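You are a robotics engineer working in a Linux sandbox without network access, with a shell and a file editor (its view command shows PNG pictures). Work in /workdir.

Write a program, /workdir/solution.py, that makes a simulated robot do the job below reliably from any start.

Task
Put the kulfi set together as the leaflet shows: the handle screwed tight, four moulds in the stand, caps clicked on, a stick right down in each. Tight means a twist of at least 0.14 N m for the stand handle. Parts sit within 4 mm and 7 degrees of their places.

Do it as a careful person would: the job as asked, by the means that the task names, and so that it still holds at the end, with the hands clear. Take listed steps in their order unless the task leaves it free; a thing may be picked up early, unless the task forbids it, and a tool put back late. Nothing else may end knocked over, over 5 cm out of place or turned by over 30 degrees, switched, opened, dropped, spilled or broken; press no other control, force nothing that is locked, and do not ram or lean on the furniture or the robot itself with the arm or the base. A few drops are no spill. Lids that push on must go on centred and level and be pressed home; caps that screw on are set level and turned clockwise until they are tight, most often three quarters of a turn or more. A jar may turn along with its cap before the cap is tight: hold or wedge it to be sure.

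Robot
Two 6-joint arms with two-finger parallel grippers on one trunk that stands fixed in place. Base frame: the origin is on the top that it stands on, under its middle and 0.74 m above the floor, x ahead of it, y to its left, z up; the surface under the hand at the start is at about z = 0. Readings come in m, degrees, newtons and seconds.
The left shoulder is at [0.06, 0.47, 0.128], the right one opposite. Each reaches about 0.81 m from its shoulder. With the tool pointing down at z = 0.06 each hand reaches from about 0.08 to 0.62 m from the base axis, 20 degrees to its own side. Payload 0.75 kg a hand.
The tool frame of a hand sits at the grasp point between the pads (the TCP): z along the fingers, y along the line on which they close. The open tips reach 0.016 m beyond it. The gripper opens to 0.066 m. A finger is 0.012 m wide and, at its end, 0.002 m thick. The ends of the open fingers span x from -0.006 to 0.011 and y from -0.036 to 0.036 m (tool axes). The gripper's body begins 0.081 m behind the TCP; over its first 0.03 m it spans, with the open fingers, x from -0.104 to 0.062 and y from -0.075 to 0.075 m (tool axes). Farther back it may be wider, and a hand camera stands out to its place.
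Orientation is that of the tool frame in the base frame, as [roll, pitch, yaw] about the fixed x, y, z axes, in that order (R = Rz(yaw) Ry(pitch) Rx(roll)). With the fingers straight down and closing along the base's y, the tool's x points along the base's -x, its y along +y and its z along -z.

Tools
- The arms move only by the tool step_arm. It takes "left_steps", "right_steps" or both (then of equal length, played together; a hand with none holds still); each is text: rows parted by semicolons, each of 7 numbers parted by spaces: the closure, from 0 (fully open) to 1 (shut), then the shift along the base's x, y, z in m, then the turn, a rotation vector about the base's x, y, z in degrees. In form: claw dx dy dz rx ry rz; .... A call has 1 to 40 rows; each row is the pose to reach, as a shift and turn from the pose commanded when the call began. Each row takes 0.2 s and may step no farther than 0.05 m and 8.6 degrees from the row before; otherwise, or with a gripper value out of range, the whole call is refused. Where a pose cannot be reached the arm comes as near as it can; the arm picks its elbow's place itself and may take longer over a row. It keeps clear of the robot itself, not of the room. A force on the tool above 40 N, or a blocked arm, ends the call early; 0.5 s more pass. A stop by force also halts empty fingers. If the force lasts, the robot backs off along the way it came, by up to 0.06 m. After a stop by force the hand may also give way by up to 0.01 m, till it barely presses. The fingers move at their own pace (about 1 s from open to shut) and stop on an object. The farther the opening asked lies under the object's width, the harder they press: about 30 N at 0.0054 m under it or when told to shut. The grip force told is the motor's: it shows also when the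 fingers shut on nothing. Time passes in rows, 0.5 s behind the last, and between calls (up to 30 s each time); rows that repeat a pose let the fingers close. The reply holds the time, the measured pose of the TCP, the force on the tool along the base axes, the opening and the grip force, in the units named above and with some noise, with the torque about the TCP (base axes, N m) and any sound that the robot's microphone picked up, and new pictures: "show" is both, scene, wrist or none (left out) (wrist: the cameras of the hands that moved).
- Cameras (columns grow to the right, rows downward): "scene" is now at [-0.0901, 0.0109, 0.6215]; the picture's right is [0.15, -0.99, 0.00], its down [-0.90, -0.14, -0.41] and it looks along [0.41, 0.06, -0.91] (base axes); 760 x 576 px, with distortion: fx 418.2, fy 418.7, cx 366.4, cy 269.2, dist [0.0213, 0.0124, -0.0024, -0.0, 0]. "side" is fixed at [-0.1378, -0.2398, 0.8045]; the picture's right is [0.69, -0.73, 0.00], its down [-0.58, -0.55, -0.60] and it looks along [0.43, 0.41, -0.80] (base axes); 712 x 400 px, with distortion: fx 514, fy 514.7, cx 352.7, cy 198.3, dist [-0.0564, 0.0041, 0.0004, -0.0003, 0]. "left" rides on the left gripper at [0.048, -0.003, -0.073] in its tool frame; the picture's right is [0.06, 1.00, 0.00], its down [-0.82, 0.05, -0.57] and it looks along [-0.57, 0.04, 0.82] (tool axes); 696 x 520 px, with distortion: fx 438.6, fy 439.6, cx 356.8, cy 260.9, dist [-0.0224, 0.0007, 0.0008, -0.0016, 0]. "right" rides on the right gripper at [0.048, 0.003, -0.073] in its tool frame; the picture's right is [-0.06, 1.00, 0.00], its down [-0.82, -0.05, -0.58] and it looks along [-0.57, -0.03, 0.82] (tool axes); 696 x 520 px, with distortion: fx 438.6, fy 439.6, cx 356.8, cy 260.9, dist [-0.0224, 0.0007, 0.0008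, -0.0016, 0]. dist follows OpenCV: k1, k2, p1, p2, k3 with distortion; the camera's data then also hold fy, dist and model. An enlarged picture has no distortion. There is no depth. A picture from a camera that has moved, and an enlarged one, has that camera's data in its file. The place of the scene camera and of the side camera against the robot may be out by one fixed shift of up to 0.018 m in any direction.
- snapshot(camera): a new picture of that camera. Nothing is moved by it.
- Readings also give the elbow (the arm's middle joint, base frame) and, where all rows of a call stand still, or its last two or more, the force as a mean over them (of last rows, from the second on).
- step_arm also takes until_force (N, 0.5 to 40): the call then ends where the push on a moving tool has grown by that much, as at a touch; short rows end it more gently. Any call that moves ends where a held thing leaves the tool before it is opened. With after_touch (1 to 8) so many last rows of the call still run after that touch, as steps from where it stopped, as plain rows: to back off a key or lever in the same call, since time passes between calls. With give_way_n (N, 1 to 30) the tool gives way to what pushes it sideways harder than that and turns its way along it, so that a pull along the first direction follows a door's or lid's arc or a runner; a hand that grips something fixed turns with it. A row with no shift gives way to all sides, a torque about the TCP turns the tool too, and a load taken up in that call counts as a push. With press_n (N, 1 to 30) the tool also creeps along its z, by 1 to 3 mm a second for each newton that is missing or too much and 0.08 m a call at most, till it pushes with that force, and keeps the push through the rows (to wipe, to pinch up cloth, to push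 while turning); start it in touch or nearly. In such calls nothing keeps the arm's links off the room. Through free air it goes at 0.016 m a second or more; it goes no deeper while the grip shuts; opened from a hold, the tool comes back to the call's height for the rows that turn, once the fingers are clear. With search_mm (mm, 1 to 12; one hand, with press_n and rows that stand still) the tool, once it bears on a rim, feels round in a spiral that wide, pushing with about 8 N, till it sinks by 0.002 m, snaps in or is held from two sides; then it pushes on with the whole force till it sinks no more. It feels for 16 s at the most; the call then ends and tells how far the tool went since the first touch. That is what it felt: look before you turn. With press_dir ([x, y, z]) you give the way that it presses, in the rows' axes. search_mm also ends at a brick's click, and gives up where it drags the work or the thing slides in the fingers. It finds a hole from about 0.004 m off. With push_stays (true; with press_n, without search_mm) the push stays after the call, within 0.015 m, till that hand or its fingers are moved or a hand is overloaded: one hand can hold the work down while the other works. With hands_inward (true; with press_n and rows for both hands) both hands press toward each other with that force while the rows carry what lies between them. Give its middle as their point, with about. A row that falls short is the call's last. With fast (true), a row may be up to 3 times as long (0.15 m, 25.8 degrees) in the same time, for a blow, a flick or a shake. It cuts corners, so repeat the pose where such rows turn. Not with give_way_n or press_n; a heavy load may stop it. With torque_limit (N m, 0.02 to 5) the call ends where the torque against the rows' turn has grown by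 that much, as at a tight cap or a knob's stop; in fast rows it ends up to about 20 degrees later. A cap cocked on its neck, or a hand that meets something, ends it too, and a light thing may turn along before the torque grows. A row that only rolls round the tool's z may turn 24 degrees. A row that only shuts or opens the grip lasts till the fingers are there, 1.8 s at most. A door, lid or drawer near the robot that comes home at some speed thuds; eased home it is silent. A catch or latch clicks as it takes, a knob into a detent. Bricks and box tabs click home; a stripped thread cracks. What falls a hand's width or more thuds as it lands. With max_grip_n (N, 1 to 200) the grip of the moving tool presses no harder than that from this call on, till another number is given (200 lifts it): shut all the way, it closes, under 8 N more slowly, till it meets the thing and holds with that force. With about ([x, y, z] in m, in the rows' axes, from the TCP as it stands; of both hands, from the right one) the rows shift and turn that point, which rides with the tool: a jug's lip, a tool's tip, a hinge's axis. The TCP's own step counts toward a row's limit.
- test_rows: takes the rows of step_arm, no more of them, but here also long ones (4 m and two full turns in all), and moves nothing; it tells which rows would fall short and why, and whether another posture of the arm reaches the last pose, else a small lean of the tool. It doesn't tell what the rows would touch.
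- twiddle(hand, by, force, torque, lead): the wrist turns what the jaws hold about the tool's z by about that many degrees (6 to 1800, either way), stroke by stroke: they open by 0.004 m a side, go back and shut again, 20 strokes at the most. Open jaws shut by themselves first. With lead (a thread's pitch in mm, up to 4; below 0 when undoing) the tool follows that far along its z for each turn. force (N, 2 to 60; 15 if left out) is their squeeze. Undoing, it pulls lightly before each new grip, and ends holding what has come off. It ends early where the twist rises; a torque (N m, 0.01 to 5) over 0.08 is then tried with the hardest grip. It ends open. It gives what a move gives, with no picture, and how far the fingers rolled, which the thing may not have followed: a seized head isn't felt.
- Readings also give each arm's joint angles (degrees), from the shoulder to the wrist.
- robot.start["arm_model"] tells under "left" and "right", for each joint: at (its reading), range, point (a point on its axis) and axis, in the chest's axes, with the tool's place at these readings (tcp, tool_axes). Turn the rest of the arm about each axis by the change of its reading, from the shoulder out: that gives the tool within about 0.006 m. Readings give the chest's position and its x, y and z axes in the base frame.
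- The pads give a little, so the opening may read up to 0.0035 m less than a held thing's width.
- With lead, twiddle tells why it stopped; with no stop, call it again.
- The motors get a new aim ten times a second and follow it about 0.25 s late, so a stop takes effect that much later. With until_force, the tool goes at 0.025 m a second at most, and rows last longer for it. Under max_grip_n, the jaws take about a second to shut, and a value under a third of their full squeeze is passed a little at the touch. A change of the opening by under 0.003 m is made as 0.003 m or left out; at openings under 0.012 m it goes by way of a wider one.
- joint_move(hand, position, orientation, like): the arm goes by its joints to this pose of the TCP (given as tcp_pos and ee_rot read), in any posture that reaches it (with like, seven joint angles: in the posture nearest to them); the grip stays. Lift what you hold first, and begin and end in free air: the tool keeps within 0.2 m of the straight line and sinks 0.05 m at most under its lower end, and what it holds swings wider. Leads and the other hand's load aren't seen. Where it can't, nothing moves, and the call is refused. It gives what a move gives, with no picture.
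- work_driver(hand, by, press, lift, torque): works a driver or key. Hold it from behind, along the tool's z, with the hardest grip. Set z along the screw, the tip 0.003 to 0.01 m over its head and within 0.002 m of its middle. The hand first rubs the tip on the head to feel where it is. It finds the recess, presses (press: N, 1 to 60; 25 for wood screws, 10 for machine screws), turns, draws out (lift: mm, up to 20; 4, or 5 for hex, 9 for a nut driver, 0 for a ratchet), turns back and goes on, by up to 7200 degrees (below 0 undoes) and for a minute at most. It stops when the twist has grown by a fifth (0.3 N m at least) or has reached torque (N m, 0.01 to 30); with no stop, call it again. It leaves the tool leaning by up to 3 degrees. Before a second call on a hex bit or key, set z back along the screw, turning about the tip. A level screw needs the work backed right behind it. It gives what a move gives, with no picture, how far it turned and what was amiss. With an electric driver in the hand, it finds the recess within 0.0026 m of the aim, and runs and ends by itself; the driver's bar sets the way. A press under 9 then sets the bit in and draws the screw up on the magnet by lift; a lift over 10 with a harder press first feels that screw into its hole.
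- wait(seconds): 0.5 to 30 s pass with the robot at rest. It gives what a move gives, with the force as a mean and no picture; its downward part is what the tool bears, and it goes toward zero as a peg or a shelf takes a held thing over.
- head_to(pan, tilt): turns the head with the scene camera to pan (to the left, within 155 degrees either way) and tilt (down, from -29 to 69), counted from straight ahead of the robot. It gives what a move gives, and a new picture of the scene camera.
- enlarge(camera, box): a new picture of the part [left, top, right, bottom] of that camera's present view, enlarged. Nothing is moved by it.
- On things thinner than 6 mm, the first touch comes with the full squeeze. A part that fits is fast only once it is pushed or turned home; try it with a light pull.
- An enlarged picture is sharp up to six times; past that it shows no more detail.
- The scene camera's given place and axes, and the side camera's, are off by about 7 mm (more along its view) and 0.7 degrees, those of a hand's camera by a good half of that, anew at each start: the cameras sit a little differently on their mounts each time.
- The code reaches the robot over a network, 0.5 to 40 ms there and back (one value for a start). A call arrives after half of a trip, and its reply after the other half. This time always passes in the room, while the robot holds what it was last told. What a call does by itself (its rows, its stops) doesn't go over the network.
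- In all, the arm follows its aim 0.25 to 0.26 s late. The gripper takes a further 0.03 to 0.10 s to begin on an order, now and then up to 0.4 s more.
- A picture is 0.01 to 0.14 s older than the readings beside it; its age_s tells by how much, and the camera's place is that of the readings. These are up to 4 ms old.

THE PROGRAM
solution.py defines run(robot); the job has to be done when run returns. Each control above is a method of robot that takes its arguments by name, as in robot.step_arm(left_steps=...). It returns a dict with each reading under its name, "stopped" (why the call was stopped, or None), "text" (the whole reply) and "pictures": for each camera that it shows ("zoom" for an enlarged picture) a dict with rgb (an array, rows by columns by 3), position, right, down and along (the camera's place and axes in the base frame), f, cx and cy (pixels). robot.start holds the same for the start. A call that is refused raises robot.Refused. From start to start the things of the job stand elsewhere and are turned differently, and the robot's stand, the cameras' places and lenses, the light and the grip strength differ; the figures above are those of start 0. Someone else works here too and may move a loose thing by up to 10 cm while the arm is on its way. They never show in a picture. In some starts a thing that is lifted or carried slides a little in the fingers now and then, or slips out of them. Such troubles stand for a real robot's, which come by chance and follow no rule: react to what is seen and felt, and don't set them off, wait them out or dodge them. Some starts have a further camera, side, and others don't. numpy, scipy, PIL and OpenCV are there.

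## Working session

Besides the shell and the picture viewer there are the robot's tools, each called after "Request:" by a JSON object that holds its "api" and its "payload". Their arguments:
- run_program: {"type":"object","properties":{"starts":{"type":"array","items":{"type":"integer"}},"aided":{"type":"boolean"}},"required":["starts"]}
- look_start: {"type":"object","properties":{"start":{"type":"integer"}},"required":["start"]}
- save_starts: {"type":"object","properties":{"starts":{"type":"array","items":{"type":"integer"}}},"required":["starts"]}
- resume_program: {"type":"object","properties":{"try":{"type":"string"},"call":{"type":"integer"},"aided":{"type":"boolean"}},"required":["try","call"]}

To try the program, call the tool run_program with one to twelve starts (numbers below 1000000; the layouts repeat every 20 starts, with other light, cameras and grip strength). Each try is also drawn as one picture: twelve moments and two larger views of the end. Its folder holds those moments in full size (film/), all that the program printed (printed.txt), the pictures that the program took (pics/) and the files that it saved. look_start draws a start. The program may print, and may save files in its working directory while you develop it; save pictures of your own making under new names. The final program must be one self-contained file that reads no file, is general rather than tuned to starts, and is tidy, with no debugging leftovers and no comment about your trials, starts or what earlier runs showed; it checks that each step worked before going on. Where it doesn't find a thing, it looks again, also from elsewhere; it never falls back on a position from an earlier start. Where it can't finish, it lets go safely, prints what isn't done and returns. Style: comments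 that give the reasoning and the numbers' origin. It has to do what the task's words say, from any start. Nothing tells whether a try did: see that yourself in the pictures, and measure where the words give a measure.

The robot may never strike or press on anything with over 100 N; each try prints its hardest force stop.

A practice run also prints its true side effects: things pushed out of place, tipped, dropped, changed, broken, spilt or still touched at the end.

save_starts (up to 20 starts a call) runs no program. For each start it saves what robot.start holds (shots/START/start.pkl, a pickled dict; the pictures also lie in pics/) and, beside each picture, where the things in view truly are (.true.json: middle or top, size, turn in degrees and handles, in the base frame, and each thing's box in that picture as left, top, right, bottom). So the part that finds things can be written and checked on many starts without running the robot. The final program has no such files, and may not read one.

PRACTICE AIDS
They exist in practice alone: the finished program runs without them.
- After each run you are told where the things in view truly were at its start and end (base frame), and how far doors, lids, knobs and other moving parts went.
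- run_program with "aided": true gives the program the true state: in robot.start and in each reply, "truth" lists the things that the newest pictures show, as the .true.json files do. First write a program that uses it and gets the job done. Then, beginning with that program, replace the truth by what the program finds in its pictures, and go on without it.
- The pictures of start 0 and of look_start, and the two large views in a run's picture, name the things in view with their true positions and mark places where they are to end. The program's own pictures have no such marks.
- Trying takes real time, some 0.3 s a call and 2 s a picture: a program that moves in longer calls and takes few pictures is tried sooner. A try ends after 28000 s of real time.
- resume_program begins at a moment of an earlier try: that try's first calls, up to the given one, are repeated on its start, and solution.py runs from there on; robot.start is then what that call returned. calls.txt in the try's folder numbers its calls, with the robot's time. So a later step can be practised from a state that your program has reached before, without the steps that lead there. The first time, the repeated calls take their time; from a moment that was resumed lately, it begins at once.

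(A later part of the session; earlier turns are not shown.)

```bash
cd /workdir && cat src/p4*.py src/p5*.py src/p6*.py
```

```text
# ---------------------------------------------------------------------------------------------
# The head's camera
# ---------------------------------------------------------------------------------------------

class Head:
    """The head is turned to the table once and then left alone, so one calibration serves."""

    def __init__(self, link):
        self.link = link
        self.whole = View(link.call('head_to', pan=0, tilt=52)['pictures']['scene'])
        self.first = None

    def enlarged(self, middle, half):
        half = np.minimum(half, self.whole.size / 2)
        middle = np.clip(middle, half, self.whole.size - half)
        box = [int(round(value)) for value in (*(middle - half), *(middle + half))]
        return self.link.call('enlarge', camera='scene', box=box)['pictures']['zoom']

    def close_up(self, point, radius):
        half = max(radius / self.whole.pixel_size(point), self.whole.size[1] / 12)
        half = half * self.whole.size / self.whole.size[1]
        return View(self.enlarged(self.whole.pixels(point), half), self.whole.T)

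    def panorama(self):
        """The table in one sharp picture, pieced together from six enlarged ones."""
        f, size = 2.8 * self.whole.f[0], (self.whole.size * (2.8, 1.8)).astype(int)
        total, weights = 0, 1e-6
        for middle in itertools.product((0.18, 0.5, 0.82), (0.345, 0.655)):
            tile = self.enlarged(middle * self.whole.size, 0.18 * self.whole.size)
            scale = f / tile['f']
            warp = np.c_[scale * np.eye(2), size / 2 - scale * np.array([tile['cx'], tile['cy']])]
            rows, columns = (np.minimum(np.arange(n), np.arange(n)[::-1]) for n in tile['rgb'].shape[:2])
            weight = cv2.warpAffine(np.outer(rows, columns).astype(np.float32), warp, tuple(map(int, size)))[..., None]
            total += weight * cv2.warpAffine(tile['rgb'], warp, tuple(map(int, size)), flags=cv2.INTER_CUBIC)
            weights += weight
        view = View({'rgb': total / weights, 'f': f, 'cx': size[0] / 2, 'cy': size[1] / 2}, self.whole.T)
        view.masked = weights[..., 0] < 200     # the blank margin and the tiles' outermost pixels
        if self.first is None:
            self.first = view.rgb.clip(0, 255).astype(np.uint8)
        view.changed = np.abs(cv2.blur(view.rgb - self.first, (3, 3))).max(axis=2) > 10
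        return view

    def calibrate(self, stand):
        """Moves the camera to where it sees the stand in the place that the arms found for it."""
        view = self.close_up(stand.centre(), 0.1)
        guess = search(view, STAND, [stand.T @ spin(a * DEG) for a in (-3, 0, 3)], 150, level=False)[0][1]
        trust = belief(15 * MM, 15 * MM, 0.7 * DEG, 0.7 * DEG, pivot=view.T[:3, 3] - stand.T[:3, 3])
        seen, share = fit([view], STAND, guess, trust, expected=stand.T, blurs=(8, 6, 4, 3, 2, 1.5, 1, 1))
        if share < 0.55:
            raise Trouble('the head does not see the stand where the hands saw it')
        self.whole.T = stand.T @ inv(seen) @ self.whole.T


# ---------------------------------------------------------------------------------------------
# Calibration of the arms: the stand, seen from many postures, has to come out in one place
# ---------------------------------------------------------------------------------------------

FINGERTIPS = np.array([4, 0, 10]) * MM
SIGHTING_ERROR = np.repeat([0.4 * MM, 0.15 * DEG], 3)


def viewpoints(room, arm, target, count):
    """Postures that show the target to the hand's camera and tell the joints' errors apart best."""
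    towards, postures = heading_of(target - arm.shoulder), []
    for _ in range(4000):
        heading, tilt, roll, distance = room.random.uniform([-50, 0, -110, 0.17], [50, 60, 110, 0.27])
        R = hand_axes(towards + heading * DEG, tilt * DEG) @ rot(roll * DEG * Z)
        sight = R @ rot(-25 * DEG * Y) @ Z     # passes between the open fingertips
        q = arm.solve(pose(R, target - distance * sight - R @ arm.given_mount[:3, 3]))
        # The arm is not yet calibrated, so it keeps three times the usual room.
        if sight[2] < -0.5 and q is not None and room.clearance(arm, q, OPEN)[0] > 3 * WIDE:
            postures.append(q)
            if len(postures) == 60:
                break
    if len(postures) < count:
        return postures
    postures = np.array(postures)
    cameras = [arm.true_chain(postures, e)[0] @ arm.mount(e) @ shift(0.2 * Z)
               for e in np.r_[[np.zeros(len(ERROR_SIZES))], np.diag(ERROR_SIZES)]]
    effects = np.array([[gap(A, B) for A, B in zip(cameras[0], moved)] for moved in cameras[1:]])
    effects = np.r_[effects, np.eye(6)[:, None].repeat(len(postures), axis=1) * 0.05] / SIGHTING_ERROR
    told = np.einsum('inj,knj->nik', effects, effects)
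    known, chosen = np.eye(len(effects)), []
    for _ in range(count):
        chosen.append(np.linalg.slogdet(known + told)[1].argmax())
        known, told[chosen[-1]] = known + told[chosen[-1]], 0
    return min(itertools.permutations(postures[chosen]),
               key=lambda order: np.abs(np.diff(order, axis=0)).max(axis=1).sum())


def stand_seen(view, T):
    """The stand's pose in a picture from a camera that may be some degrees out; None if it isn't there."""
    guesses = [shift(depth * view.T[:3, 2]) @ T @ spin(turn * DEG)
               for turn in (-8, -4, 0, 4, 8) for depth in (-0.015, 0, 0.015)]
    trust = belief(30 * MM, 30 * MM, 8 * DEG, 8 * DEG)
    fits = [fit([view], STAND, guess, trust, blurs=(8, 6, 4, 3, 2, 1.5, 1, 1))
            for _, guess in search(view, STAND, guesses, 160, level=False)[:2]]
    return max((result for result in fits if result[1] > 0.6), key=lambda result: result[1], default=[None])[0]


def fingertips_seen(arm, views):
    """The fingertips in the camera's frame: in the mean of some pictures only the fingers are sharp."""
    mean = View({'rgb': np.mean([view.rgb for view in views], axis=0), 'f': views[0].f[0], 'fy': views[0].f[1],
                 'cx': views[0].c[0], 'cy': views[0].c[1]}, arm.given_mount)
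    fingers = finger_edges(arm.opening())
    trust = belief(4 * MM, 4 * MM, 0.3 * DEG, 0.3 * DEG, pivot=arm.given_mount[:3, 3])
    guesses = [T for _, T in search(mean, fingers, [shift(z * MM * Z) for z in range(-9, 10, 3)], 60)]
    tool, share = max((fit([mean], fingers, T, trust, np.eye(4), blurs=(10, 7, 5, 3, 2, 1.5, 1)) for T in guesses[:3]),
                      key=lambda result: result[1])
    return place(inv(arm.given_mount) @ tool, FINGERTIPS) if share > 0.5 else None


def solve_errors(arms, stand, sightings, fingertips):
    """Fits both arms' errors and the stand's place to all sightings; returns each one's misfit."""
    count = len(ERROR_SIZES)

    def stand_pose(x):
        return shift([*(x[-3:-1] * 20 * MM), 0]) @ stand.T @ spin(x[-1] * 3 * DEG)

    def misfits(x):
        rows = []
        for arm, errors in zip(arms, x[:-3].reshape(2, count) * ERROR_SIZES):
            if sightings[arm]:
                q, seen = map(np.array, zip(*sightings[arm]))
                T = arm.true_chain(q, errors)[0] @ arm.mount(errors) @ seen @ inv(stand_pose(x))
                rows.append(np.c_[place(T, stand.centre()) - stand.centre(),
                                  Rotation.from_matrix(T[:, :3, :3]).as_rotvec()] / SIGHTING_ERROR)
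        return np.concatenate(rows)

    def residuals(x):
        tips = [(place(inv(arm.mount(errors)), FINGERTIPS) - fingertips[arm]) / (0.3 * MM)
                for arm, errors in zip(arms, x[:-3].reshape(2, count) * ERROR_SIZES) if fingertips.get(arm) is not None]
        return np.r_[misfits(x).ravel(), np.ravel(tips), x]

    x = least_squares(residuals, np.r_[np.ravel([arm.errors / ERROR_SIZES for arm in arms]), 0, 0, 0],
                      loss='soft_l1', f_scale=2.5, xtol=1e-4).x
    result = np.abs(misfits(x)).max(axis=1)
    arms[0].errors, arms[1].errors = x[:-3].reshape(2, count) * ERROR_SIZES
    stand.T = stand_pose(x)
    return result


# ---------------------------------------------------------------------------------------------
# Finding things on the table: colour tells roughly where, edges tell exactly what and how
# ---------------------------------------------------------------------------------------------

def lying(height, slope=0):
    """On its side along x, its foot's middle at this height (mm) and its axis rising by the slope."""
    return pose(rot((90 - slope) * DEG * Y), height * MM * Z)


def stands_up(T):
    return abs(T[2, 2]) > 0.95


def each_way(rests, degrees):
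    return [spin(a * DEG) @ T for T in rests for a in ([0] if stands_up(T) else degrees)]


# The ways in which a part can come to rest on a flat top follow from its profile.
RESTS = {'handle': [np.eye(4), lying(9.5, 2.3)], 'mould': [lying(11, 7), np.eye(4), lying(88, -90)],
         'cap': [np.eye(4), lying(23.8), lying(22, -90)], 'stick': [lying(2.5)]}
LIES = {kind: each_way(rests, range(0, 360, 10)) for kind, rests in RESTS.items()}
LIES['stick'] = each_way(RESTS['stick'], range(0, 180, 4))
LIES['stand'] = [spin(a * DEG) for a in range(0, 360, 10)]
LIES['cap tray'] = LIES['mould tray'] = [spin(a * DEG) for a in range(-32, 33, 4)]
LIES['leaflet'] = each_way([lying(3, 60)], range(-21, 22, 3))
# Each thing's own colour comes first, then those of what it may carry or show inside.
COLOURS = {'cap tray': ('wood', 'red'), 'mould tray': ('wood', 'steel'), 'stand': ('steel', 'red'),
           'handle': ('black',), 'mould': ('steel', 'black'), 'cap': ('red',), 'stick': ('wood',)}


def colour_cues(view, ground):
    """Where the picture has each colour. Judging against the table takes out light and colour cast."""
    table = view.pixels(ground[ground[:, 2] == 0])
    table = table[view.inside(table)].astype(int)
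    if len(table) < 20:
        raise Trouble('the table is out of sight')
    red, green, blue = np.moveaxis((view.rgb + 1) / np.median(view.rgb[table[:, 1], table[:, 0]], axis=0), 2, 0)
    cues = {'steel': (blue > 1.07 * red) & (green > 0.3), 'red': red > 1.9 * green, 'black': red < 0.3,
            'wood': (red > 1.25 * blue) & (red < 1.9 * green)}
    return {colour: cue & ~view.masked for colour, cue in cues.items()}


def places_by_colour(view, shape, rests, ground, cue, count):
    """For each way to rest, the few places where the shape would cover most of the cue."""
    # Only a patch of about the shape's size counts, not a whole wall of that colour.
    near, wide = (cv2.blur(cue.astype(np.float32), (int(size / view.pixel_size(ground.mean(axis=0))) | 1,) * 2)
                  for size in (GRID, 3 * shape.size))
    cue = near - wide
    skin = shape.skin[np.linspace(0, len(shape.skin) - 1, 23).astype(int)]
    for rest in rests:
        rest = shift(-place(rest, shape.middle) * (1, 1, 0)) @ rest
        pixels = view.pixels(ground[:, None] + place(rest, shape.middle + 0.9 * (skin - shape.middle)))
        cover = cv2.remap(cue, pixels.astype(np.float32), None, cv2.INTER_NEAREST).mean(axis=1)
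        for _ in range(count):
            best = cover.argmax()
            if cover[best] > 0.1:
                yield shift(ground[best]) @ rest
            cover[np.linalg.norm(ground - ground[best], axis=1) < 35 * MM] = 0


def recognise(view, shape, T, others=(), across=10 * MM):
    """Fits a thing that rests about as T says: its height and slope hold, its place and turn less."""
    trust = belief(across, 3 * MM, 2 * DEG, 8 * DEG, pivot=T[:3, :3] @ shape.middle)
    return fit([view], shape, T, trust, others=others, blurs=(6, 4, 3, 2, 1.5, 1))


def find(view, shape, guesses, reach, others, count):
    """Slides the guesses up to `reach` and fits the likeliest: (pose, share), best first."""
    if not guesses:
        return []
    reach = reach / view.pixel_size(np.mean(guesses, axis=0)[:3, 3])
    found, tried = [], []
    for _, T in search(view, shape, guesses, reach, others, shrink=4 if shape.size > 120 * MM else 2):
        middle = place(T, shape.middle)
        if sum(np.linalg.norm(middle - other) < 25 * MM for other in tried) < 4 and len(tried) < 4 * count + 8:
            tried.append(middle)
            found.append(recognise(view, shape, T, others))
    return sorted(found, key=lambda item: -item[1])


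# ---------------------------------------------------------------------------------------------
# The work cell: getting about, and knowing what is where
# ---------------------------------------------------------------------------------------------

COUNTS = {'leaflet': 1, 'cap tray': 1, 'mould tray': 1, 'stand': 1, 'handle': 1, 'mould': 4, 'cap': 4, 'stick': 4}
# The share of a thing's edges that a picture has to show: midway between true and chance fits.
SURE = {'leaflet': 0.5, 'cap tray': 0.5, 'mould tray': 0.5, 'stand': 0.58, 'handle': 0.6, 'mould': 0.62,
        'cap': 0.58, 'stick': 0.65}


def levelled(view, shape, T, others=()):
    """The pose of a thing that stands flat on the table, from a looser fit."""
    middle = place(T, shape.middle)
    T = on_table(shift(view.on_level(view.pixels(middle), shape.middle[2]) - middle) @ T)
    return fit([view], shape, T, belief(10 * MM, 0.01 * MM, 0.01 * DEG, 5 * DEG), others=others, blurs=(3, 2, 1.5))[0]


def sits_on(T, seat, shape):
    """Whether a part is in its seat. Until they are driven home, caps and handle rest 3 to 5 mm high."""
    off = place(T, shape.middle) - place(seat, shape.middle)
    return np.hypot(*off[:2]) < 6 * MM and abs(off[2]) < 7 * MM and angle_between(T[:3, 2], Z) < 7 * DEG


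class Cell:
    def __init__(self, robot):
        self.link = Link(robot)
        self.arms = Arm(self.link, 'left'), Arm(self.link, 'right')
        self.room = Room(self.arms)
        self.head = None
        self.calibrated = False

    def go(self, arm, q, margin=WIDE):
        """Only one arm is out at a time."""
        self.park(self.room.other(arm))
        arm.travel(self.room.route(arm, q, margin))

    def park(self, arm):
        if np.abs(arm.rest_posture() - arm.joints()).max() > 8 * DEG:
            arm.travel(self.room.route(arm, arm.rest_posture(), 2 * WIDE))
            arm.anchor()

    def begin(self):
        """Nothing has been seen yet, so each arm draws in and up before it swings aside."""
        for arm in self.arms:
            arm.travel([arm.rest_posture(heading_of(arm.tool()[:3, 3] - arm.shoulder)), arm.rest_posture()])
            arm.anchor()
        self.head = Head(self.link)

    def head_view(self, point=None, radius=None):
        view = self.head.panorama() if point is None else self.head.close_up(point, radius)
        for arm in self.arms:
            arm.mask(view)
        return view

    # -- finding things

    def survey(self):
        """Looks over the table afresh: first where things were or belong, then everywhere."""
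        room, view = self.room, self.head_view()
        before, room.parts = room.parts, [part for part in room.parts if part.arm or part.seat is not None]
        for kind in COUNTS:
            if kind == 'stand':
                self.find_stand(view)
                continue
            self.seek(view, kind, [part.T for part in before if part.kind == kind and part not in room.parts])
            if kind not in SEATS and not room.all(kind):
                raise Trouble(f'the {kind} is not to be seen')

    def candidates(self, view, kind, shape, hints):
        """Poses at which the picture shows this kind of thing; `hints` are lists of guesses."""
        room = self.room
        others = [] if kind == 'stand' else room.parts
        for guesses in hints:
            yield from find(view, shape, guesses, 3 * MM if kind == 'stick' else 15 * MM, others, 1)[:1]
        ground = room.ground()
        if kind not in COLOURS:
            coarse = ground[(np.round(ground[:, :2] / GRID) % 6 == 0).all(axis=1)]
            yield from find(view, shape, [shift(spot) @ T for spot in coarse for T in LIES[kind]], 4 * GRID, others, 1)
            return
        cues = colour_cues(view, ground)
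        cue = np.any([cues[colour] for colour in COLOURS[kind]], axis=0)
        for part in others:
            if part.kind in COLOURS and COLOURS[part.kind][0] in COLOURS[kind]:
                # A stick has the trays' colour: on them it shows only as a change.
                cue &= ~view.silhouette(place(part.T, part.shape.skin), 4) | view.changed & ('tray' in part.kind)
        missing = COUNTS[kind] - len(room.all(kind))
        guesses = list(places_by_colour(view, shape, LIES[kind], ground, cue, missing + 2))
        yield from find(view, shape, guesses, 2 * GRID, others, missing)

    def find_stand(self, view):
        room, shape = self.room, self.room.assembly()
        hints = [[room.stand.T @ T for T in LIES['stand']]] if room.stand else []
        T = next((T for T, share in self.candidates(view, 'stand', shape, hints) if note('stand', round(share, 2), ps(T)) or share > SURE['stand']), None)
        if T is None:
            room.parts += [room.stand] if room.stand else []
            raise Trouble('the stand is not to be seen')
        room.stand = room.stand or Part('stand', T)
        room.move_stand(levelled(view, shape, T))
        room.parts.append(room.stand)
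        # What is loose on the stand and in plain view has to be there still.
        for part in room.seated():
            if not part.fast and not (part.kind == 'mould' and room.on_seat('cap', part.seat)):
                T, share = recognise(view, part.shape, part.T, room.besides(part), 2 * MM)
                note('seated', part.kind, part.seat, round(share, 2), gs(part.T, T))
                if 0 < share < SURE[part.kind] - 0.15:
                    room.parts.remove(part)

    def seek(self, view, kind, last_seen=()):
        """Adds the things of this kind that the picture shows, until none is missing."""
        room, shape = self.room, SHAPES[kind]
        seats = {seat: room.seat_pose(kind, seat) for seat in room.free_seats(kind)} if kind in SEATS else {}
        holders = {'stick': [tray.T @ shift([x * MM, y * MM, 4 * MM]) for tray in room.all('cap tray') for x, y in HOLES],
                   'mould': [tray.T @ shift([x * MM, y * MM, 0]) @ lying(30) @ shift(-MOULD.middle)
                             for tray in room.all('mould tray') for x, y in CRADLES]}
        hints = [[T] for T in (*holders.get(kind, ()), *last_seen, *seats.values())]
        candidates = self.candidates(view, kind, shape, hints)
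        while len(room.all(kind)) < COUNTS[kind]:
            T, share = next(candidates, (None, None))
            if T is None:
                return
            part = Part(kind, levelled(view, shape, T) if 'tray' in kind else T)
            note('seek', kind, round(share, 2), ps(T))
            if kind == 'stick' and not stands_up(T) and (view.changed & view.silhouette(place(T, shape.skin))).sum() < 0.5 * view.silhouette(place(T, shape.skin)).sum():
                continue
            if share > SURE[kind] and all(np.linalg.norm(part.centre() - other.centre()) > 25 * MM for other in room.all(kind)):
                part.seat = next((seat for seat in seats if sits_on(T, seats[seat], shape)), None)
                room.parts.append(part)

    def look_around(self, kind):
        """Searches the table with the hands' cameras, first round the stand, which hides the most."""
        room = self.room
        spots = np.array(list(itertools.product((0.14, 0.31, 0.48), (-0.4, -0.2, 0, 0.2, 0.4), [0])))
        for spot in sorted(spots, key=lambda spot: np.linalg.norm(spot - room.stand.centre() - 0.06 * X)):
            arm = min(self.arms, key=lambda arm: np.linalg.norm(spot - arm.shoulder))
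            for q in viewpoints(room, arm, spot, 1):
                self.go(arm, q)
                self.seek(arm.look(), kind)
            if len(room.all(kind)) == COUNTS[kind]:
                return
        raise Trouble(f'a {kind} is nowhere to be seen')

    def watch_stand(self):
        """Follows small shifts of the stand with the head."""
        room, shape = self.room, self.room.assembly()
        view = self.head_view(place(room.stand.T, shape.middle), 0.11)
        held = [part for part in room.parts if part.arm]
        T, share = recognise(view, shape, room.stand.T, held)
        T = levelled(view, shape, T, held)
        moved = np.linalg.norm(gap(room.stand.T, T)[:3])
        note('watch stand', round(share, 2), gs(room.stand.T, T))
        if share < SURE['stand'] or moved > 8 * MM:
            raise Trouble('the stand is not where it was')
        room.move_stand(T)
        return moved

    # -- calibration

    def calibrate(self):
        room, stand = self.room, self.room.stand
        self.watch_stand()
        as_seen = stand.T
        sightings, fingertips = {arm: [] for arm in self.arms}, {}
        try:
            for arm in self.arms:
                views = []
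                for q in viewpoints(room, arm, stand.centre(), 7):
                    self.go(arm, q, 2.5 * WIDE)
                    self.link.call('wait', seconds=0.5)
                    views.append(arm.look())
                    T = stand_seen(views[-1], stand.T)
                    if T is not None:
                        sightings[arm].append((arm.joints(), inv(views[-1].T) @ T))
                        solve_errors(self.arms, stand, sightings, fingertips)
                if len(sightings[arm]) < 5:
                    raise Trouble(f'the {arm.side} hand does not see the stand')
                fingertips[arm] = fingertips_seen(arm, views)
            self.park(arm)
            misfits = solve_errors(self.arms, stand, sightings, fingertips)
            note('calibration', misfits.round(1), fingertips.values(), stand.T[:3, 3], [(arm.errors / ERROR_SIZES).round(1) for arm in self.arms])
            found, stand.T = stand.T, as_seen
            if self.watch_stand() > 1.5 * MM or np.median(misfits) > 4:
                raise Trouble('the stand has moved while the arms were being calibrated on it')
            stand.T = found
            self.head.calibrate(stand)
        except Trouble:
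            for arm in self.arms:
                arm.errors = np.zeros(len(ERROR_SIZES))
            raise
        self.calibrated = True
```

```bash
cd /workdir && cat src/p7*.py
```

```text
# ---------------------------------------------------------------------------------------------
# Taking hold of parts and setting them down
# ---------------------------------------------------------------------------------------------

class Grip:
    """A hold across a part's axis at this height (mm), the fingers leaning by `tilt` from that axis.

    `pad` is the spot between the pads that is put on the axis. The hand looks before it grips, and
    withdraws afterwards, from `back` mm away.
    """

    def __init__(self, height, tilt, width, play=16, pad=(4.3, 0, 9), back=70):
        self.pad = np.array(pad) * MM
        self.in_hand = shift(self.pad) @ inv(pose(hand_axes(0, tilt * DEG), height * MM * Z))
        self.width, self.opening = width * MM, min((width + play) * MM, OPEN)
        self.back = shift(-back * MM * Z)
        self.axial = tilt == 0
        self.by_tips = pad[2] > 12
        self.spoilt = False     # set on a hold with which the part would not go into its seat

    def tool(self, T, near):
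        """The tool's pose for a part at T. The part is round: of all sides, the one nearest to `near`."""
        R = (inv(T) @ near @ self.in_hand)[:3, :3]
        return T @ spin(np.arctan2(R[1, 0] - R[0, 1], R[0, 0] + R[1, 1])) @ inv(self.in_hand)


# Straight down on the knob, on the wrist's own axis, so that rolling the hand turns the handle.
KNOB = Grip(111, 0, 27.4, pad=(0, 0, 0), back=35)
# Grips with steep tilts serve to right a part that has fallen over.
GRIPS = {'handle': [KNOB, Grip(111, 20, 27.4), Grip(111, 45, 27.4), Grip(80, 60, 10), Grip(70, 90, 10)],
         'mould': [Grip(72, 30, 39), Grip(72, 45, 39), Grip(62, 60, 37), Grip(62, 75, 37), Grip(50, 90, 34), Grip(44, 135, 33)],
         'cap': [Grip(12.3, tilt, 47.6, play=13) for tilt in (20, 35, 50)]
         + [Grip(7, tilt, 47.6, play=13) for tilt in (-135, 142)],
         'stick': [Grip(120, tilt, 5) for tilt in (45, 60, 75)]
         + [Grip(118, tilt, 5, pad=(x, 0, z)) for tilt, x, z in ((90, 4.3, 13), (65, 2, 14))]}
# The fingertips' lower corners on a cap's top, one each side of its boss.
PRESSES = [Grip(14, tilt, 27, play=0, pad=(9.3, 0, 15), back=50) for tilt in (15, 30, 45)]
RING_GRIPS = [Grip(48, tilt, 44.6) for tilt in (20, 40)]
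LIFT = 45 * MM                  # frees a stick from its hole, 32 mm deep, and a mould from its cradle


class Hands(Cell):
    def stance(self, arm, T, grip, lift=LIFT, spare=()):
        """The best side from which to hold a part at T, to lift or lower it: the cost and the tool's pose."""
        if stands_up(T) and grip in GRIPS['stick'] and grip.by_tips and lift == LIFT:
            return np.inf, None
        if stands_up(T):
            spins = np.arange(0, 360, 10) * DEG
        else:
            spins = heading_of(-T[2, :3]) - heading_of(grip.in_hand[2, :3]) + np.array([0, -20, 20]) * DEG

        def cost(tool):
            rate = self.room.rate(arm, [tool @ grip.back, tool, lifted(tool, lift)], grip.opening, spare)
            thin = grip.width < 6 * MM and stands_up(T)
            return rate + self.poor_view(arm, T, tool, lift) if thin and rate < np.inf else rate

        tools = [T @ spin(angle) @ inv(grip.in_hand) for angle in spins]
        return min(((cost(tool), tool) for tool in tools), key=first)

    def poor_view(self, arm, T, tool, lift):
        """The cost of other sticks in line with this one, and of hiding a lifted stick's tip from the head."""
        in_line = sum(abs(place(inv(tool), stick.centre())[1]) < 15 * MM for stick in self.room.all('stick')
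                      if not stick.arm and 25 * MM < np.linalg.norm(stick.T[:3, 3] - T[:3, 3]) < 0.11)
        if lift == LIFT:
            return 1.5 * in_line
        centres, radii = arm.balls(arm.reach(lifted(tool, lift)), 0)
        tip, eye = lifted(T, lift)[:3, 3], self.head.whole.T[:3, 3]
        ray = tip + np.outer(np.arange(30, 330, 8) * MM, unit(eye - tip))
        free = min((cdist(ray, centres[0]) - radii).min(), self.room.distance(ray).min())
        return 0.5 * in_line + 8 * np.clip(1 - free / (12 * MM), 0, 1)

    def sight(self, arm, part, turns=(0,)):
        """A resting part's pose as this hand's camera sees it."""
        view, others = arm.look(), self.room.besides(part)
        trust = belief(6 * MM, 2 * MM, 2 * DEG, 8 * DEG, pivot=part.centre() - part.T[:3, 3])
        slid = search(view, part.shape, [part.T @ spin(turn * DEG) for turn in turns], 50, others)
        T, share = max((fit([view], part.shape, T, trust, others=others, blurs=(8, 6, 4, 3, 2, 1.5, 1))
                        for T in [part.T] + [T for _, T in slid[:2]]), key=lambda result: result[1])
        note('sight', part.kind, round(share, 2), gs(part.T, T))
        if share < 0.5:
            raise Trouble(f'the {part.kind} is not where it was')
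        return T

    def approach(self, arm, part, grip):
        """Brings the open fingers up to a grip, looking on the way; returns the tool's pose for it."""
        arm.jaws(grip.opening)
        for _ in range(3):
            cost, tool = self.stance(arm, part.T, grip, spare=[part])
            if cost == np.inf:
                break
            self.go(arm, arm.reach(tool @ grip.back))
            for back in (grip.back, shift(-22 * MM * Z)):
                if back is not grip.back:
                    arm.way_out = tool @ grip.back
                    arm.glide(tool @ back)
                was, part.T = part.centre(), self.sight(arm, part)
                tool = grip.tool(part.T, tool)
                if np.linalg.norm(part.centre() - was) > 8 * MM:
                    self.withdraw(arm)
                    break
            else:
                arm.glide(tool @ shift(-10 * MM * Z), 0.03)
                arm.settle(tool @ shift(-10 * MM * Z), grip.pad)
                return tool
        raise Trouble(f'the {arm.side} hand cannot get at the {part.kind}')

    def withdraw(self, arm):
        way_out, arm.way_out = arm.way_out, None
        if way_out is not None:
            arm.glide(way_out)

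    def close_in(self, arm, tool, grip, name):
        """Goes the last bit to a grip and shuts the fingers on it."""
        arm.glide(tool, 0.02)
        if grip.by_tips:
            # Something this thin is only caught with the fingertips right down on what it lies on.
            arm.press(7, tool)
            arm.relax()
        else:
            arm.settle(tool, grip.pad, 1.5 * MM)
        if np.linalg.norm(place(tool, grip.pad) - place(arm.tool(), grip.pad)) > 6 * MM:
            raise Trouble(f'the fingers are blocked on their way to the {name}')
        arm.jaws(0)
        note('gripped', name, arm.opening(), gs(tool, arm.tool()))
        # The pads give, so the opening may read up to 3.5 mm less than the width.
        if not max(grip.width - 5 * MM, 1.2 * MM) < arm.opening() < grip.width + 3 * MM:
            closed_to = arm.opening()
            arm.jaws(grip.opening)
            raise Trouble(f'the fingers closed to {closed_to / MM:.0f} mm on the {name}')

    def take(self, arm, part, grip):
        self.close_in(arm, self.approach(arm, part, grip), grip, part.kind)
        arm.held, part.arm, part.grip, part.seat = part, arm, copy.copy(grip), None
        # The pads have drawn the part, or the hand, onto their middle plane.
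        T = inv(arm.tool()) @ part.T
        on_axis = T[:3, 3] + (grip.pad - T[:3, 3]) @ T[:3, 2] * T[:3, 2]
        part.grip.in_hand = (shift(on_axis * (1, 0, 1)) @ pose(swing(T[:3, 2], T[:3, 2] * (1, 0, 1)))
                             @ shift(-on_axis) @ T)
        arm.way_out = lifted(arm.tool(), LIFT)
        self.withdraw(arm)
        self.inspect(arm)

    def holds(self, arm):
        return arm.held is not None and arm.opening() > 0.25 * arm.held.grip.width

    def inspect(self, arm):
        """Measures how the part lies in the hand, for it may have slid."""
        part, tool = arm.held, arm.tool()
        if not self.holds(arm):
            raise Trouble(f'the {part.kind} has slipped from the fingers')
        view, expected, pad = arm.look(), tool @ part.grip.in_hand, place(tool, part.grip.pad)
        # Between flat pads a part can only slide in their plane and turn about their normal.
        trust = belief(3 * MM, 0.7 * MM, 1 * DEG, 5 * DEG, tool[:3, [2, 0, 1]], pad - expected[:3, 3])
        fits = [fit([view], part.shape, expected, trust, blurs=blurs) for blurs in ((3, 2, 1.5), (12, 8, 6, 4, 3, 2, 1.5))]
        if max(share for _, share in fits) < 0.68:
            slid = [shift(pad + drop * MM * expected[:3, 2]) @ pose(rot(turn * DEG * tool[:3, 1])) @ shift(-pad) @ expected
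                    for drop in (-14, -7, 0, 7) for turn in (-14, 0, 14)]
            fits += [(T, share - 0.05) for T, share in (fit([view], part.shape, T, trust, blurs=(8, 6, 4, 3, 2, 1.5)) for T in slid)]
        T, share = max(fits, key=lambda result: result[1])
        note('in hand', part.kind, round(share, 2), gs(part.grip.in_hand, inv(tool) @ T), arm.opening())
        part.T = T if share > 0.45 else expected
        part.grip.in_hand = inv(tool) @ part.T

    def carry(self, arm, goal, hover):
        """Takes the held part to this height above its goal."""
        cost, tool = self.stance(arm, goal, arm.held.grip, hover)
        if cost == np.inf:
            raise Trouble(f'the {arm.held.kind} lies badly in the fingers')
        self.go(arm, arm.reach(lifted(tool, hover)))

    def lower(self, arm, goal, entry, axis=Z):
        """Lowers the held part from `entry` above its goal till it bears; False if it is stopped short.

        The arm is soft, so a stage of 16 mm can't press with more than about 10 N.
        """
        grip = arm.held.grip
        tool, foot = grip.tool(goal, arm.tool()), grip.in_hand[:3, 3]
        arm.glide(shift(entry * axis) @ tool, 0.03)
        arm.settle(shift(entry * axis) @ tool, foot)
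        for height in np.linspace(entry, 3 * MM, int(entry / (16 * MM)) + 2)[1:]:
            arm.glide(shift(height * axis) @ tool, 0.02)
            note('down', round(height / MM), gs(shift(height * axis) @ tool, arm.tool()))
            if place(arm.tool(), foot)[2] - goal[2, 3] > height + 8 * MM:
                return False
        arm.press(8, shift(3 * MM * axis) @ tool)
        arm.relax()
        note('landed', gs(tool, arm.tool()))
        return place(arm.tool(), foot)[2] - goal[2, 3] < 6.7 * MM

    def let_go(self, arm):
        part, grip = arm.held, arm.held.grip
        part.T = arm.tool() @ grip.in_hand
        arm.held = part.arm = part.grip = None
        arm.way_out = arm.tool() @ grip.back
        arm.jaws(grip.opening)
        self.withdraw(arm)

    def set_down(self, arm, goal):
        """Puts the held part on the bare table, to be taken up by another grip or the other hand."""
        part = arm.held
        self.carry(arm, goal, LIFT)
        arm.way_out = arm.tool()
        self.inspect(arm)
        self.lower(arm, goal, 14 * MM)
        self.let_go(arm)
        part.T = self.sight(arm, part)
```

```bash
cd /workdir && cat src/p8*.py; cat dev/harness.py dev/full.sh dev/res.sh dev/build.py dev/b1.py dev/t1.py
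```

```text
# ---------------------------------------------------------------------------------------------
# The job
# ---------------------------------------------------------------------------------------------

# Heights above its seat (mm): at which a part's foot is 4 to 6 mm short of the stud, ring, rim or
# hole that it has to meet, and at which it hovers for a look before that.
ENTRY = {'handle': 13, 'mould': 56, 'cap': 15, 'stick': 101}
HOVER = {'handle': 30, 'mould': 65, 'cap': 38, 'stick': 109}
RELAY = 6       # what setting a part down on the way costs, on the scale of Room.rate


class Job(Hands):
    def work(self):
        """Works until a fresh look shows everything in place, or setbacks come with no progress between."""
        setbacks, least_left = 0, np.inf
        while setbacks < 10:
            try:
                self.take_stock()
                if not self.left_to_do():
                    return
                for _ in range(40):
                    self.next_step()
                    if not self.left_to_do():
                        break
            except Trouble as trouble:
                print(f'Looking again: {trouble}.')
                note('TROUBLE', trouble); tell_truth(self)
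            left = sum(self.left_to_do().values())
            setbacks, least_left = 0 if left < least_left else setbacks + 1, min(left, least_left)
        self.give_up()

    def left_to_do(self):
        left = {kind: len(seats) - sum(part.seat is not None and (part.fast or kind in ('mould', 'stick'))
                                       for part in self.room.all(kind)) for kind, seats in SEATS.items()}
        return {kind: count for kind, count in left.items() if count}

    def clear_hands(self):
        """Takes both hands out of the work; a part that is still held comes along."""
        for arm in self.arms:
            if arm.held and not self.holds(arm):
                self.room.parts.remove(arm.held)
                arm.held = None
            if arm.way_out is not None and not arm.held and arm.closure == 1:
                arm.jaws(arm.opening() + 14 * MM)
            self.withdraw(arm)
        for arm in self.arms:
            self.park(arm)

    def take_stock(self):
        if self.head is None:
            self.begin()
        self.clear_hands()
        self.survey()
        if not self.calibrated:
            self.calibrate()
            self.survey()
        compare(self); checkpoint(self, f"{STATE['n']}")

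    def give_up(self):
        try:
            for arm in self.arms:
                if self.holds(arm):
                    rests = [shift(spot) @ T for spot in self.free_spots() for T in LIES[arm.held.kind][::3]]
                    self.set_down(arm, min(rests, key=lambda T: self.stance(arm, T, arm.held.grip)[0]))
            self.clear_hands()
        except Trouble as trouble:
            print(f'Stopping here: {trouble}.')
        print('Not done:', ', '.join(f'{count} x {kind}' for kind, count in self.left_to_do().items()) or 'the last check')

    def next_step(self):
        room, kind = self.room, next(iter(self.left_to_do()))
        held = next((arm.held for arm in self.arms if arm.held), None)
        loose = next((part for part in room.all(kind) if part.seat is not None and not part.fast), None)
        if held:
            self.bring(held.kind)
        elif kind == 'handle' and not any(self.reaches_knob(arm, room.stand.T) for arm in self.arms):
            self.drag_stand()
        elif kind == 'handle' and loose:
            self.screw(loose)
        elif kind == 'cap' and loose:
            self.click(loose)
        else:
            if all(part.seat is not None for part in room.all(kind)):
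                self.look_around(kind)
            self.bring(kind)
        checkpoint(self, f"{STATE['n']}")

    # -- planning

    def free_spots(self):
        """A few places on the bare table, with room round them and near to both arms."""
        spots = self.room.ground()
        spots = spots[(spots[:, 2] == 0) & (spots[:, 0] > 0.115)]
        merit = (4 * self.room.distance(spots + 10 * MM * Z, table=False).clip(max=0.075)
                 - cdist(spots, [arm.shoulder for arm in self.arms]).max(axis=1))
        chosen = []
        for _ in range(3):
            chosen.append(spots[merit.argmax()])
            merit[np.linalg.norm(spots - chosen[-1], axis=1) < 60 * MM] = -np.inf
        return chosen

    def plan(self, kind):
        """The cheapest way to get one more part of this kind into a seat, if need be by way of the table.

        Returns the cost and the first move: part, its pose, arm and grip, then a seat or a pose on the table.
        """
        room = self.room
        parts = [part for part in room.all(kind) if part.seat is None]
        held = [part for part in parts if part.arm]
        # What lies askew on the stand is in the way of the rest.
        parts = held or [part for part in parts if np.hypot(*(part.centre() - room.stand.centre())[:2]) < 76 * MM] or parts
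        holds = list(itertools.product(self.arms, GRIPS[kind])) + [(part.arm, part.grip) for part in held]

        def costs(T, holds, lift=LIFT, spare=()):
            return {(arm, grip): self.stance(arm, T, grip, lift, spare)[0] for arm, grip in holds}

        onward = dict.fromkeys(holds, (np.inf, None))

        def offer(costs, extra, goal):
            for hold, cost in costs.items():
                onward[hold] = min(onward[hold], (cost + extra, goal), key=first)

        fit_to_seat = [(arm, grip) for arm, grip in holds if (grip.axial or kind != 'handle') and not grip.spoilt]
        for seat in room.free_seats(kind):
            offer(costs(room.seat_pose(kind, seat), fit_to_seat, HOVER[kind] * MM, parts if len(parts) == 1 else ()), 0, seat)
        if held:
            starts = [(part, part.T, {(part.arm, part.grip): 0}) for part in held]
        else:
            # A stick is the same at both ends.
            flipped = [(part, part.T @ lying(135, -90)) for part in parts if kind == 'stick' and not stands_up(part.T)]
            starts = [(part, T, costs(T, holds, spare=[part])) for part, T in [(part, part.T) for part in parts] + flipped]

        def best():
            return min(((cost + onward[hold][0], part, T, *hold, onward[hold][1])
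                        for part, T, options in starts for hold, cost in options.items()), key=first)

        if best()[0] > 2 * RELAY:
            rests = [shift(spot - place(T, SHAPES[kind].middle) * (1, 1, 0)) @ T
                     for spot in self.free_spots() for T in each_way(RESTS[kind], range(0, 360, 30))]
            for T, options in 2 * [(T, costs(T, holds)) for T in rests]:
                offer(options, RELAY + min(cost + onward[hold][0] for hold, cost in options.items()), T)
        return best()

    def bring(self, kind):
        cost, part, T, arm, grip, goal = self.plan(kind)
        note('PLAN', kind, round(cost, 1), ps(T), arm.side, round(np.degrees(np.arccos(-grip.in_hand[2, 2]))), goal if isinstance(goal, int) else goal is not None and ps(goal))
        if cost == np.inf:
            raise Trouble(f'no hand can bring a {kind} to the stand')
        if not arm.held:
            part.T = T
            self.take(arm, part, grip)
        if isinstance(goal, int):
            self.put_in(arm, goal)
        else:
            self.set_down(arm, goal)

    # -- the steps

    def put_in(self, arm, seat):
        part, room = arm.held, self.room
        hover = HOVER[part.kind] * MM
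        self.carry(arm, room.seat_pose(part.kind, seat), hover)
        above = arm.tool()
        for misses in range(4):
            arm.way_out = above
            self.inspect(arm)
            goal = self.aim(arm, seat)
            # After a miss, the same aim would miss again.
            aside = shift(room.random.normal(size=3) * (1, 1, 0) * min(misses, 1.5) * MM)
            if self.lower(arm, aside @ goal, ENTRY[part.kind] * MM, goal[:3, 2]):
                break
            self.withdraw(arm)
        else:
            part.grip.spoilt = True
            raise Trouble(f'the {part.kind} does not go in')
        self.let_go(arm)
        part.T = self.sight(arm, part)
        note('placed', gs(goal, part.T))
        if not sits_on(part.T, goal, part.shape):
            raise Trouble(f'the {part.kind} sits askew')
        part.seat, part.T = seat, room.seat_pose(part.kind, seat)

    def aim(self, arm, seat):
        """Where the held part has to go. Part and target are taken from one camera, whose errors so cancel."""
        part, room = arm.held, self.room
        if part.kind == 'handle':
            T = self.sight(arm, room.stand)
            room.move_stand(on_table(T))
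            return shift(place(T, 63 * MM * Z) - 9 * MM * Z)
        if part.kind == 'cap':
            return self.sight(arm, room.on_seat('mould', seat)) @ shift(78 * MM * Z)
        if part.kind == 'mould':
            self.watch_stand()
            return room.seat_pose('mould', seat)
        # The hand's camera does not see a stick's tip, but the head does.
        cap, tool = room.on_seat('cap', seat), arm.tool()
        view = self.head_view(place(cap.T, 40 * MM * Z), 45 * MM)
        blurs = (14, 10, 7, 5, 3, 2, 1.5)
        T, share = fit([view], CAP, cap.T, belief(4 * MM, 0.1 * MM, 1 * DEG, 1 * DEG), others=room.besides(cap), blurs=blurs)
        note('cap by head', round(share, 2), gs(cap.T, T))
        if share < 0.5:
            raise Trouble('the stand is not where it was')
        hole, foot = place(T, 15 * MM * Z), room.seat_pose('stick', seat)[:3, 3]
        pad = place(tool, part.grip.pad) - part.T[:3, 3]
        trust = belief(2 * MM, 2 * MM, 0.5 * DEG, 3 * DEG, tool[:3, [2, 0, 1]], pad) + belief(1, 1.5 * MM, 1, 1)
        turned = [shift(part.T[:3, 3] + pad) @ pose(rot(a * DEG * tool[:3, 1])) @ shift(-part.T[:3, 3] - pad) @ part.T
                  for a in (0, -3, 3, -6, 6)]
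        T, share = max((fit([view], STICK, T, trust, part.T, room.besides(part), blurs) for T in turned),
                       key=lambda result: result[1])
        note('stick by head', round(share, 2), gs(part.T, T))
        if share > 0.5:
            part.T, part.grip.in_hand = T, inv(tool) @ T
        return pose(swing(Z, hole - foot), foot)

    def click(self, cap):
        """Presses a cap home with the fingertips, harder step by step, until it is heard to snap."""
        cost, arm, grip = min(((self.stance(arm, cap.T, grip, spare=[cap])[0], arm, grip)
                               for arm in self.arms for grip in PRESSES), key=first)
        tool = self.approach(arm, cap, grip)
        arm.glide(lifted(tool, 4 * MM), 0.02)
        arm.settle(lifted(tool, 4 * MM), grip.pad)
        for force in range(12, 37, 4):
            reply = arm.press(force, tool)
            cap.fast = 'heard: snap' in reply['text']
            note('press', force, gs(tool, arm.tool()), reply['stopped'], extra(reply), reply[arm.side + '_contact_force'])
            if cap.fast or reply['stopped'] or tool[2, 3] - arm.tool()[2, 3] > 9 * MM:
                break
        arm.relax()
        self.withdraw(arm)
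        if cap.fast:
            cap.T = self.room.seat_pose('cap', cap.seat)
        else:
            cap.T, cap.seat = self.sight(arm, cap), None    # it has to come off and go on anew

    def reaches_knob(self, arm, stand):
        """Whether the hand can come straight down on the handle, with some reach to spare."""
        towards = heading_of(stand[:3, 3] - arm.shoulder)
        return arm.solve(pose(hand_axes(towards, 0), stand[:3, 3] + 0.225 * Z)) is not None

    def screw(self, handle):
        """Turns the handle by strokes of 300 degrees, some five in all, until the twist rises."""
        room = self.room
        cost, arm = min(((self.stance(arm, handle.T, KNOB, 0, [handle])[0], arm) for arm in self.arms), key=first)
        arm.glide(self.approach(arm, handle, KNOB), 0.02)
        for stroke in range(12):
            arm.roll(-160 * DEG)
            idle = arm.roll(-148 * DEG)     # the wrist's own friction
            stand = self.sight(arm, room.stand, range(0, 90, 6))
            room.move_stand(on_table(stand))
            self.close_in(arm, KNOB.tool(shift(stand[:3, 3] + 56 * MM * Z), arm.tool()), KNOB, 'handle')
            # Bearing down keeps the stand from turning along; much harder, the fingers slide down the knob.
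            force, twists = np.clip(2 * stroke - 2, 8, 14), []
            for angle in range(-125, 151, 25):
                twists.append(arm.roll(angle * DEG, force) - idle)
                # 0.14 N m is asked for; the reading is good to some hundredths.
                handle.fast = len(twists) > 1 and min(twists[-2:]) > 0.2
                if handle.fast:
                    break
            note('stroke', stroke, idle, np.round(twists, 2), ps(stand))
            arm.relax()
            arm.jaws(KNOB.opening)
            if handle.fast:
                room.move_stand(on_table(self.sight(arm, room.stand, range(0, 90, 6))))
                handle.T = room.seat_pose('handle', 0)
                arm.way_out = arm.tool() @ KNOB.back
                return self.withdraw(arm)
        raise Trouble('the handle does not get tight')

    def drag_stand(self):
        """Slides the stand by one of its rings, by as little as brings its stud under a hand."""
        room, stand = self.room, self.room.stand
        offsets = sorted(itertools.product(range(-120, 121, 15), range(-120, 121, 15), [0]), key=np.linalg.norm)
        for offset in np.array(offsets) * MM:
            way = np.concatenate([place(stand.T, STAND.skin) + t * offset for t in (0.25, 0.5, 0.75, 1)])
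            if (any(self.reaches_knob(arm, shift(offset - 8 * MM * unit(offset)) @ stand.T) for arm in self.arms)
                    and room.distance(way, [stand, *room.seated()], table=False).min() > 4 * MM):
                break
        else:
            raise Trouble('there is no free place for the stand within reach')
        rings = [stand.T @ shift([x * MM, y * MM, 0]) for x, y in RINGS]
        cost, tool, arm, grip = min(((*self.stance(arm, T, grip, 0), arm, grip) for arm in self.arms
                                     for grip in RING_GRIPS for T in rings), key=first)
        if cost == np.inf:
            raise Trouble('no hand can get at the stand')
        arm.jaws(grip.opening)
        self.go(arm, arm.reach(tool @ grip.back))
        self.watch_stand()
        arm.way_out = tool @ grip.back
        self.close_in(arm, tool, grip, 'stand')
        start = arm.tool()
        arm.way_out = None
        try:
            arm.glide(shift(offset) @ start, 0.03)
        finally:
            room.move_stand(on_table(arm.tool() @ inv(start) @ stand.T))
            arm.way_out = arm.tool() @ grip.back
        arm.relax()
        arm.jaws(grip.opening)
        self.withdraw(arm)
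        self.watch_stand()


def run(robot):
    Job(robot).work()
# development harness: loads src/p*.py into this module, adds logging, overlays and checkpoints
import sys, os, glob, pickle, time, json, traceback
for _f in sorted(glob.glob('/workdir/src/p*.py')): exec(compile(open(_f).read(), _f, 'exec'), globals())
np.set_printoptions(suppress=True, linewidth=200, precision=4)
STATE = {'n': 0, 't': 0, 'k': 0, 'truth': {}, 'overlay': True}
LOG = open('log.txt', 'w') if 'runs' in os.getcwd() or os.environ.get('DEVLOG') else open(os.devnull, 'w')
def note(*a):
    print(f"[{STATE['n']} {STATE['t']:.0f}s]", *a, file=LOG, flush=True)
def ps(T):
    return f"({T[0,3]*1e3:.1f},{T[1,3]*1e3:.1f},{T[2,3]*1e3:.1f}) z({np.degrees(T[0,2]):.1f},{np.degrees(T[1,2]):.1f},{T[2,2]:.2f})"
def gs(A, B):
    g = gap(A, B); return f"{(g[:3]*1e3).round(1)}mm {np.degrees(g[3:]).round(1)}deg"
class Rec:
    def __init__(s, robot): s.r = robot; s.start = robot.start; s.Refused = robot.Refused; s.calls = open('detail.txt', 'w'); s.all = open('all.pkl', 'wb')
    def __getattr__(s, name):
        def call(**k):
            r = getattr(s.r, name)(**k); STATE['n'] += 1; STATE['t'] = r.get('time_s', STATE['t'])
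            if r.get('truth'): STATE['truth'] = r['truth']
            pickle.dump((name, k, {a: b for a, b in r.items() if a != 'pictures'}), s.all); s.all.flush()
            side = k.get('hand') or ('left' if 'left_steps' in k else 'right' if 'right_steps' in k else None)
            kk = {a: (b.count(';') + 1 if a.endswith('_steps') else b) for a, b in k.items()}
            extra = [l for l in r.get('text', '').split('\n') if l and not l.startswith(('left_', 'right_', 'time_s', 'chest', 'head pan')) and 'joints allow' not in l]
            print(STATE['n'], STATE['t'], name, kk, r.get('stopped') or '', *([r[side + x] for x in ('_tcp_pos', '_contact_force', '_ft_torque', '_gripper_width')] if side and 'left_tcp_pos' in r else []), extra if name not in ('snapshot', 'enlarge') else '', file=s.calls, flush=True)
            return r
        return call
def draw(view, items, name=None, crop=True):
    im = np.clip(view.rgb, 0, 255).astype(np.uint8)[..., ::-1].copy(); im[view.masked > 0] //= 2
    for shape, T, colour in items:
        for u, v in view.outline(shape, T)[1]: cv2.circle(im, (int(u * 4), int(v * 4)), 3, colour, -1, cv2.LINE_AA, 2)
    if name: os.makedirs('ov', exist_ok=True); cv2.imwrite(f'ov/{name}.jpg', im)
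    return im
_fit = fit
def fit(views, shape, T, trust, expected=None, others=(), *a, **k):
    R, share = _fit(views, shape, T, trust, expected, others, *a, **k)
    if STATE['overlay'] and max(v.size[0] for v in views) < 1000:
        kind = next((n for n, s in SHAPES.items() if s is shape), 'wires'); STATE['k'] += 1
        for i, v in enumerate(views): draw(v, [(shape, T if expected is None else expected, (255, 0, 0)), (shape, R, (0, 255, 0))], f"{STATE['n']:04d}_{STATE['k']:03d}{'abc'[i]}_{kind}_{int(share*100)}")
    return R, share
class _P(pickle.Pickler):
    def persistent_id(s, o):
        if isinstance(o, Rec): return 'robot'
        if isinstance(o, (Turned, Wires)): return next((n for n, v in globals().items() if v is o), None)
def checkpoint(job, name):
    job.head.whole.maps = {}
    with open(f'ck_{name}.pkl', 'wb') as f: _P(f).dump((job, STATE['n']))
    note('checkpoint', name)
def restore(path, robot=None):
    class U(pickle.Unpickler):
        def persistent_load(s, pid): return robot if pid == 'robot' else globals()[pid]
    job, STATE['n'] = U(open(path, 'rb')).load()
    for a in job.arms:
        if not hasattr(a, 'command'): a.command = a.undrooped(a.joints()) + a.slack
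    if isinstance(job.head.first, View): job.head.first = job.head.first.rgb.clip(0, 255).astype(np.uint8)
    return job
def true_parts(things):
    out = []
    for t in things:
        kind = {'kulfi stand': 'stand', 'kulfi mould': 'mould', 'mould cap': 'cap', 'kulfi stick': 'stick', 'stand handle': 'handle'}.get(t['name'])
        if not kind: continue
        R = rot(t['yaw'] * DEG * Z) @ rot((-90 * DEG if t['tilt'] > 60 else 0) * X)
        out.append(Part(kind, pose(R, t['centre']) @ shift(-SHAPES[kind].middle)))
    return out

_pano = Head.panorama
def _panorama(self):
    v = _pano(self); n = STATE['n']
    cv2.imwrite(f'pano{n}.png', np.clip(v.rgb[..., ::-1], 0, 255).astype(np.uint8)); pickle.dump((v.f, v.c, v.T), open(f'pano{n}.pkl', 'wb'))
    return v
Head.panorama = _panorama
def compare(c):
    c.link.call('snapshot', camera='scene'); pickle.dump(STATE['truth'], open(f"truth{STATE['n']}.pkl", 'wb'))
    out = []
    for t in true_parts(STATE['truth']):
        P = c.room.all(t.kind)
        d = min(([round(x * 1e3) for x in p.centre() - t.centre()] for p in P), key=np.linalg.norm) if P else None
        out.append(f'{t.kind}{d}')
    note('vs truth', ' '.join(out), {k: len(c.room.all(k)) for k in COUNTS})

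def extra(r): return [l for l in r.get('text', '').split('\n') if l and not l.startswith(('left_', 'right_', 'time_s', 'chest', 'head pan')) and 'joints allow' not in l]
def zoom(c, point, r, name):
    v = c.head_view(point, r); draw(v, [], f"{STATE['n']:04d}_{name}"); return v

def tell_truth(c):
    c.link.call('snapshot', camera='scene')
    note('truth', [(t['name'].split()[-1], [round(x * 1e3) for x in t['centre']], t.get('tilt'), t.get('yaw')) for t in STATE['truth'] if 'cloth' not in t['name']], [a.opening() for a in c.arms])
#!/bin/bash
cat > /workdir/solution.py <<F
import sys; sys.path.insert(0,'/workdir/dev')
from harness import *
def run(robot):
    Job(Rec(robot)).work()
F
#!/bin/bash
# res.sh run call : writes a solution.py that goes on from that checkpoint
cat > /workdir/solution.py <<F
import sys; sys.path.insert(0,'/workdir/dev')
from harness import *
def run(robot):
    restore('/workdir/runs/$1/ck_$2.pkl', Rec(robot)).work()
F
import glob
def source(): return ''.join(open(f).read() for f in sorted(glob.glob('/workdir/src/p*.py')))
from harness import *
STATE['overlay'] = False
def loadpano(path):
    f, c, T = pickle.load(open(f'/workdir/runs/{path}.pkl', 'rb'))[:3]
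    v = View({'rgb': cv2.imread(f'/workdir/runs/{path}.png')[..., ::-1], 'f': f[0], 'cx': c[0], 'cy': c[1]}, T)
    v.masked = cv2.dilate((v.rgb.max(axis=2) < 2).astype(np.uint8), np.ones((7, 7))) > 0; return v
from b1 import *
import harness
def cell(run, n):
    class R: start = pickle.load(open(f'/workdir/shots/{n % 20}/start.pkl', 'rb'))
    c = Cell(R())
    if os.path.exists(f'/workdir/runs/{run}/parked.pkl'): c.link.reading = pickle.load(open(f'/workdir/runs/{run}/parked.pkl', 'rb'))
    else: c.link.reading = pickle.load(open(f'/workdir/runs/018_start1/parked.pkl', 'rb'))
    return c
if __name__ == '__main__':
    if len(sys.argv) == 2: harness.LOG = sys.stdout
    for path in sys.argv[1:]:
        run = path.split('/')[0]; n = int(run.split('start')[1]); c = cell(run, n); v = loadpano(path)
        class Hd:
            def panorama(s): return v
        c.head = Hd(); t = time.time()
        try: c.survey()
        except Trouble as e: print(e)
        print(path, round(time.time() - t, 1), {k: len(c.room.all(k)) for k in COUNTS}, [(p.kind, p.seat) for p in c.room.seated()])
        cv2.imwrite('/workdir/m.png', draw(v, [(p.shape, p.T, (0, 255, 0)) for p in c.room.parts]))
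```

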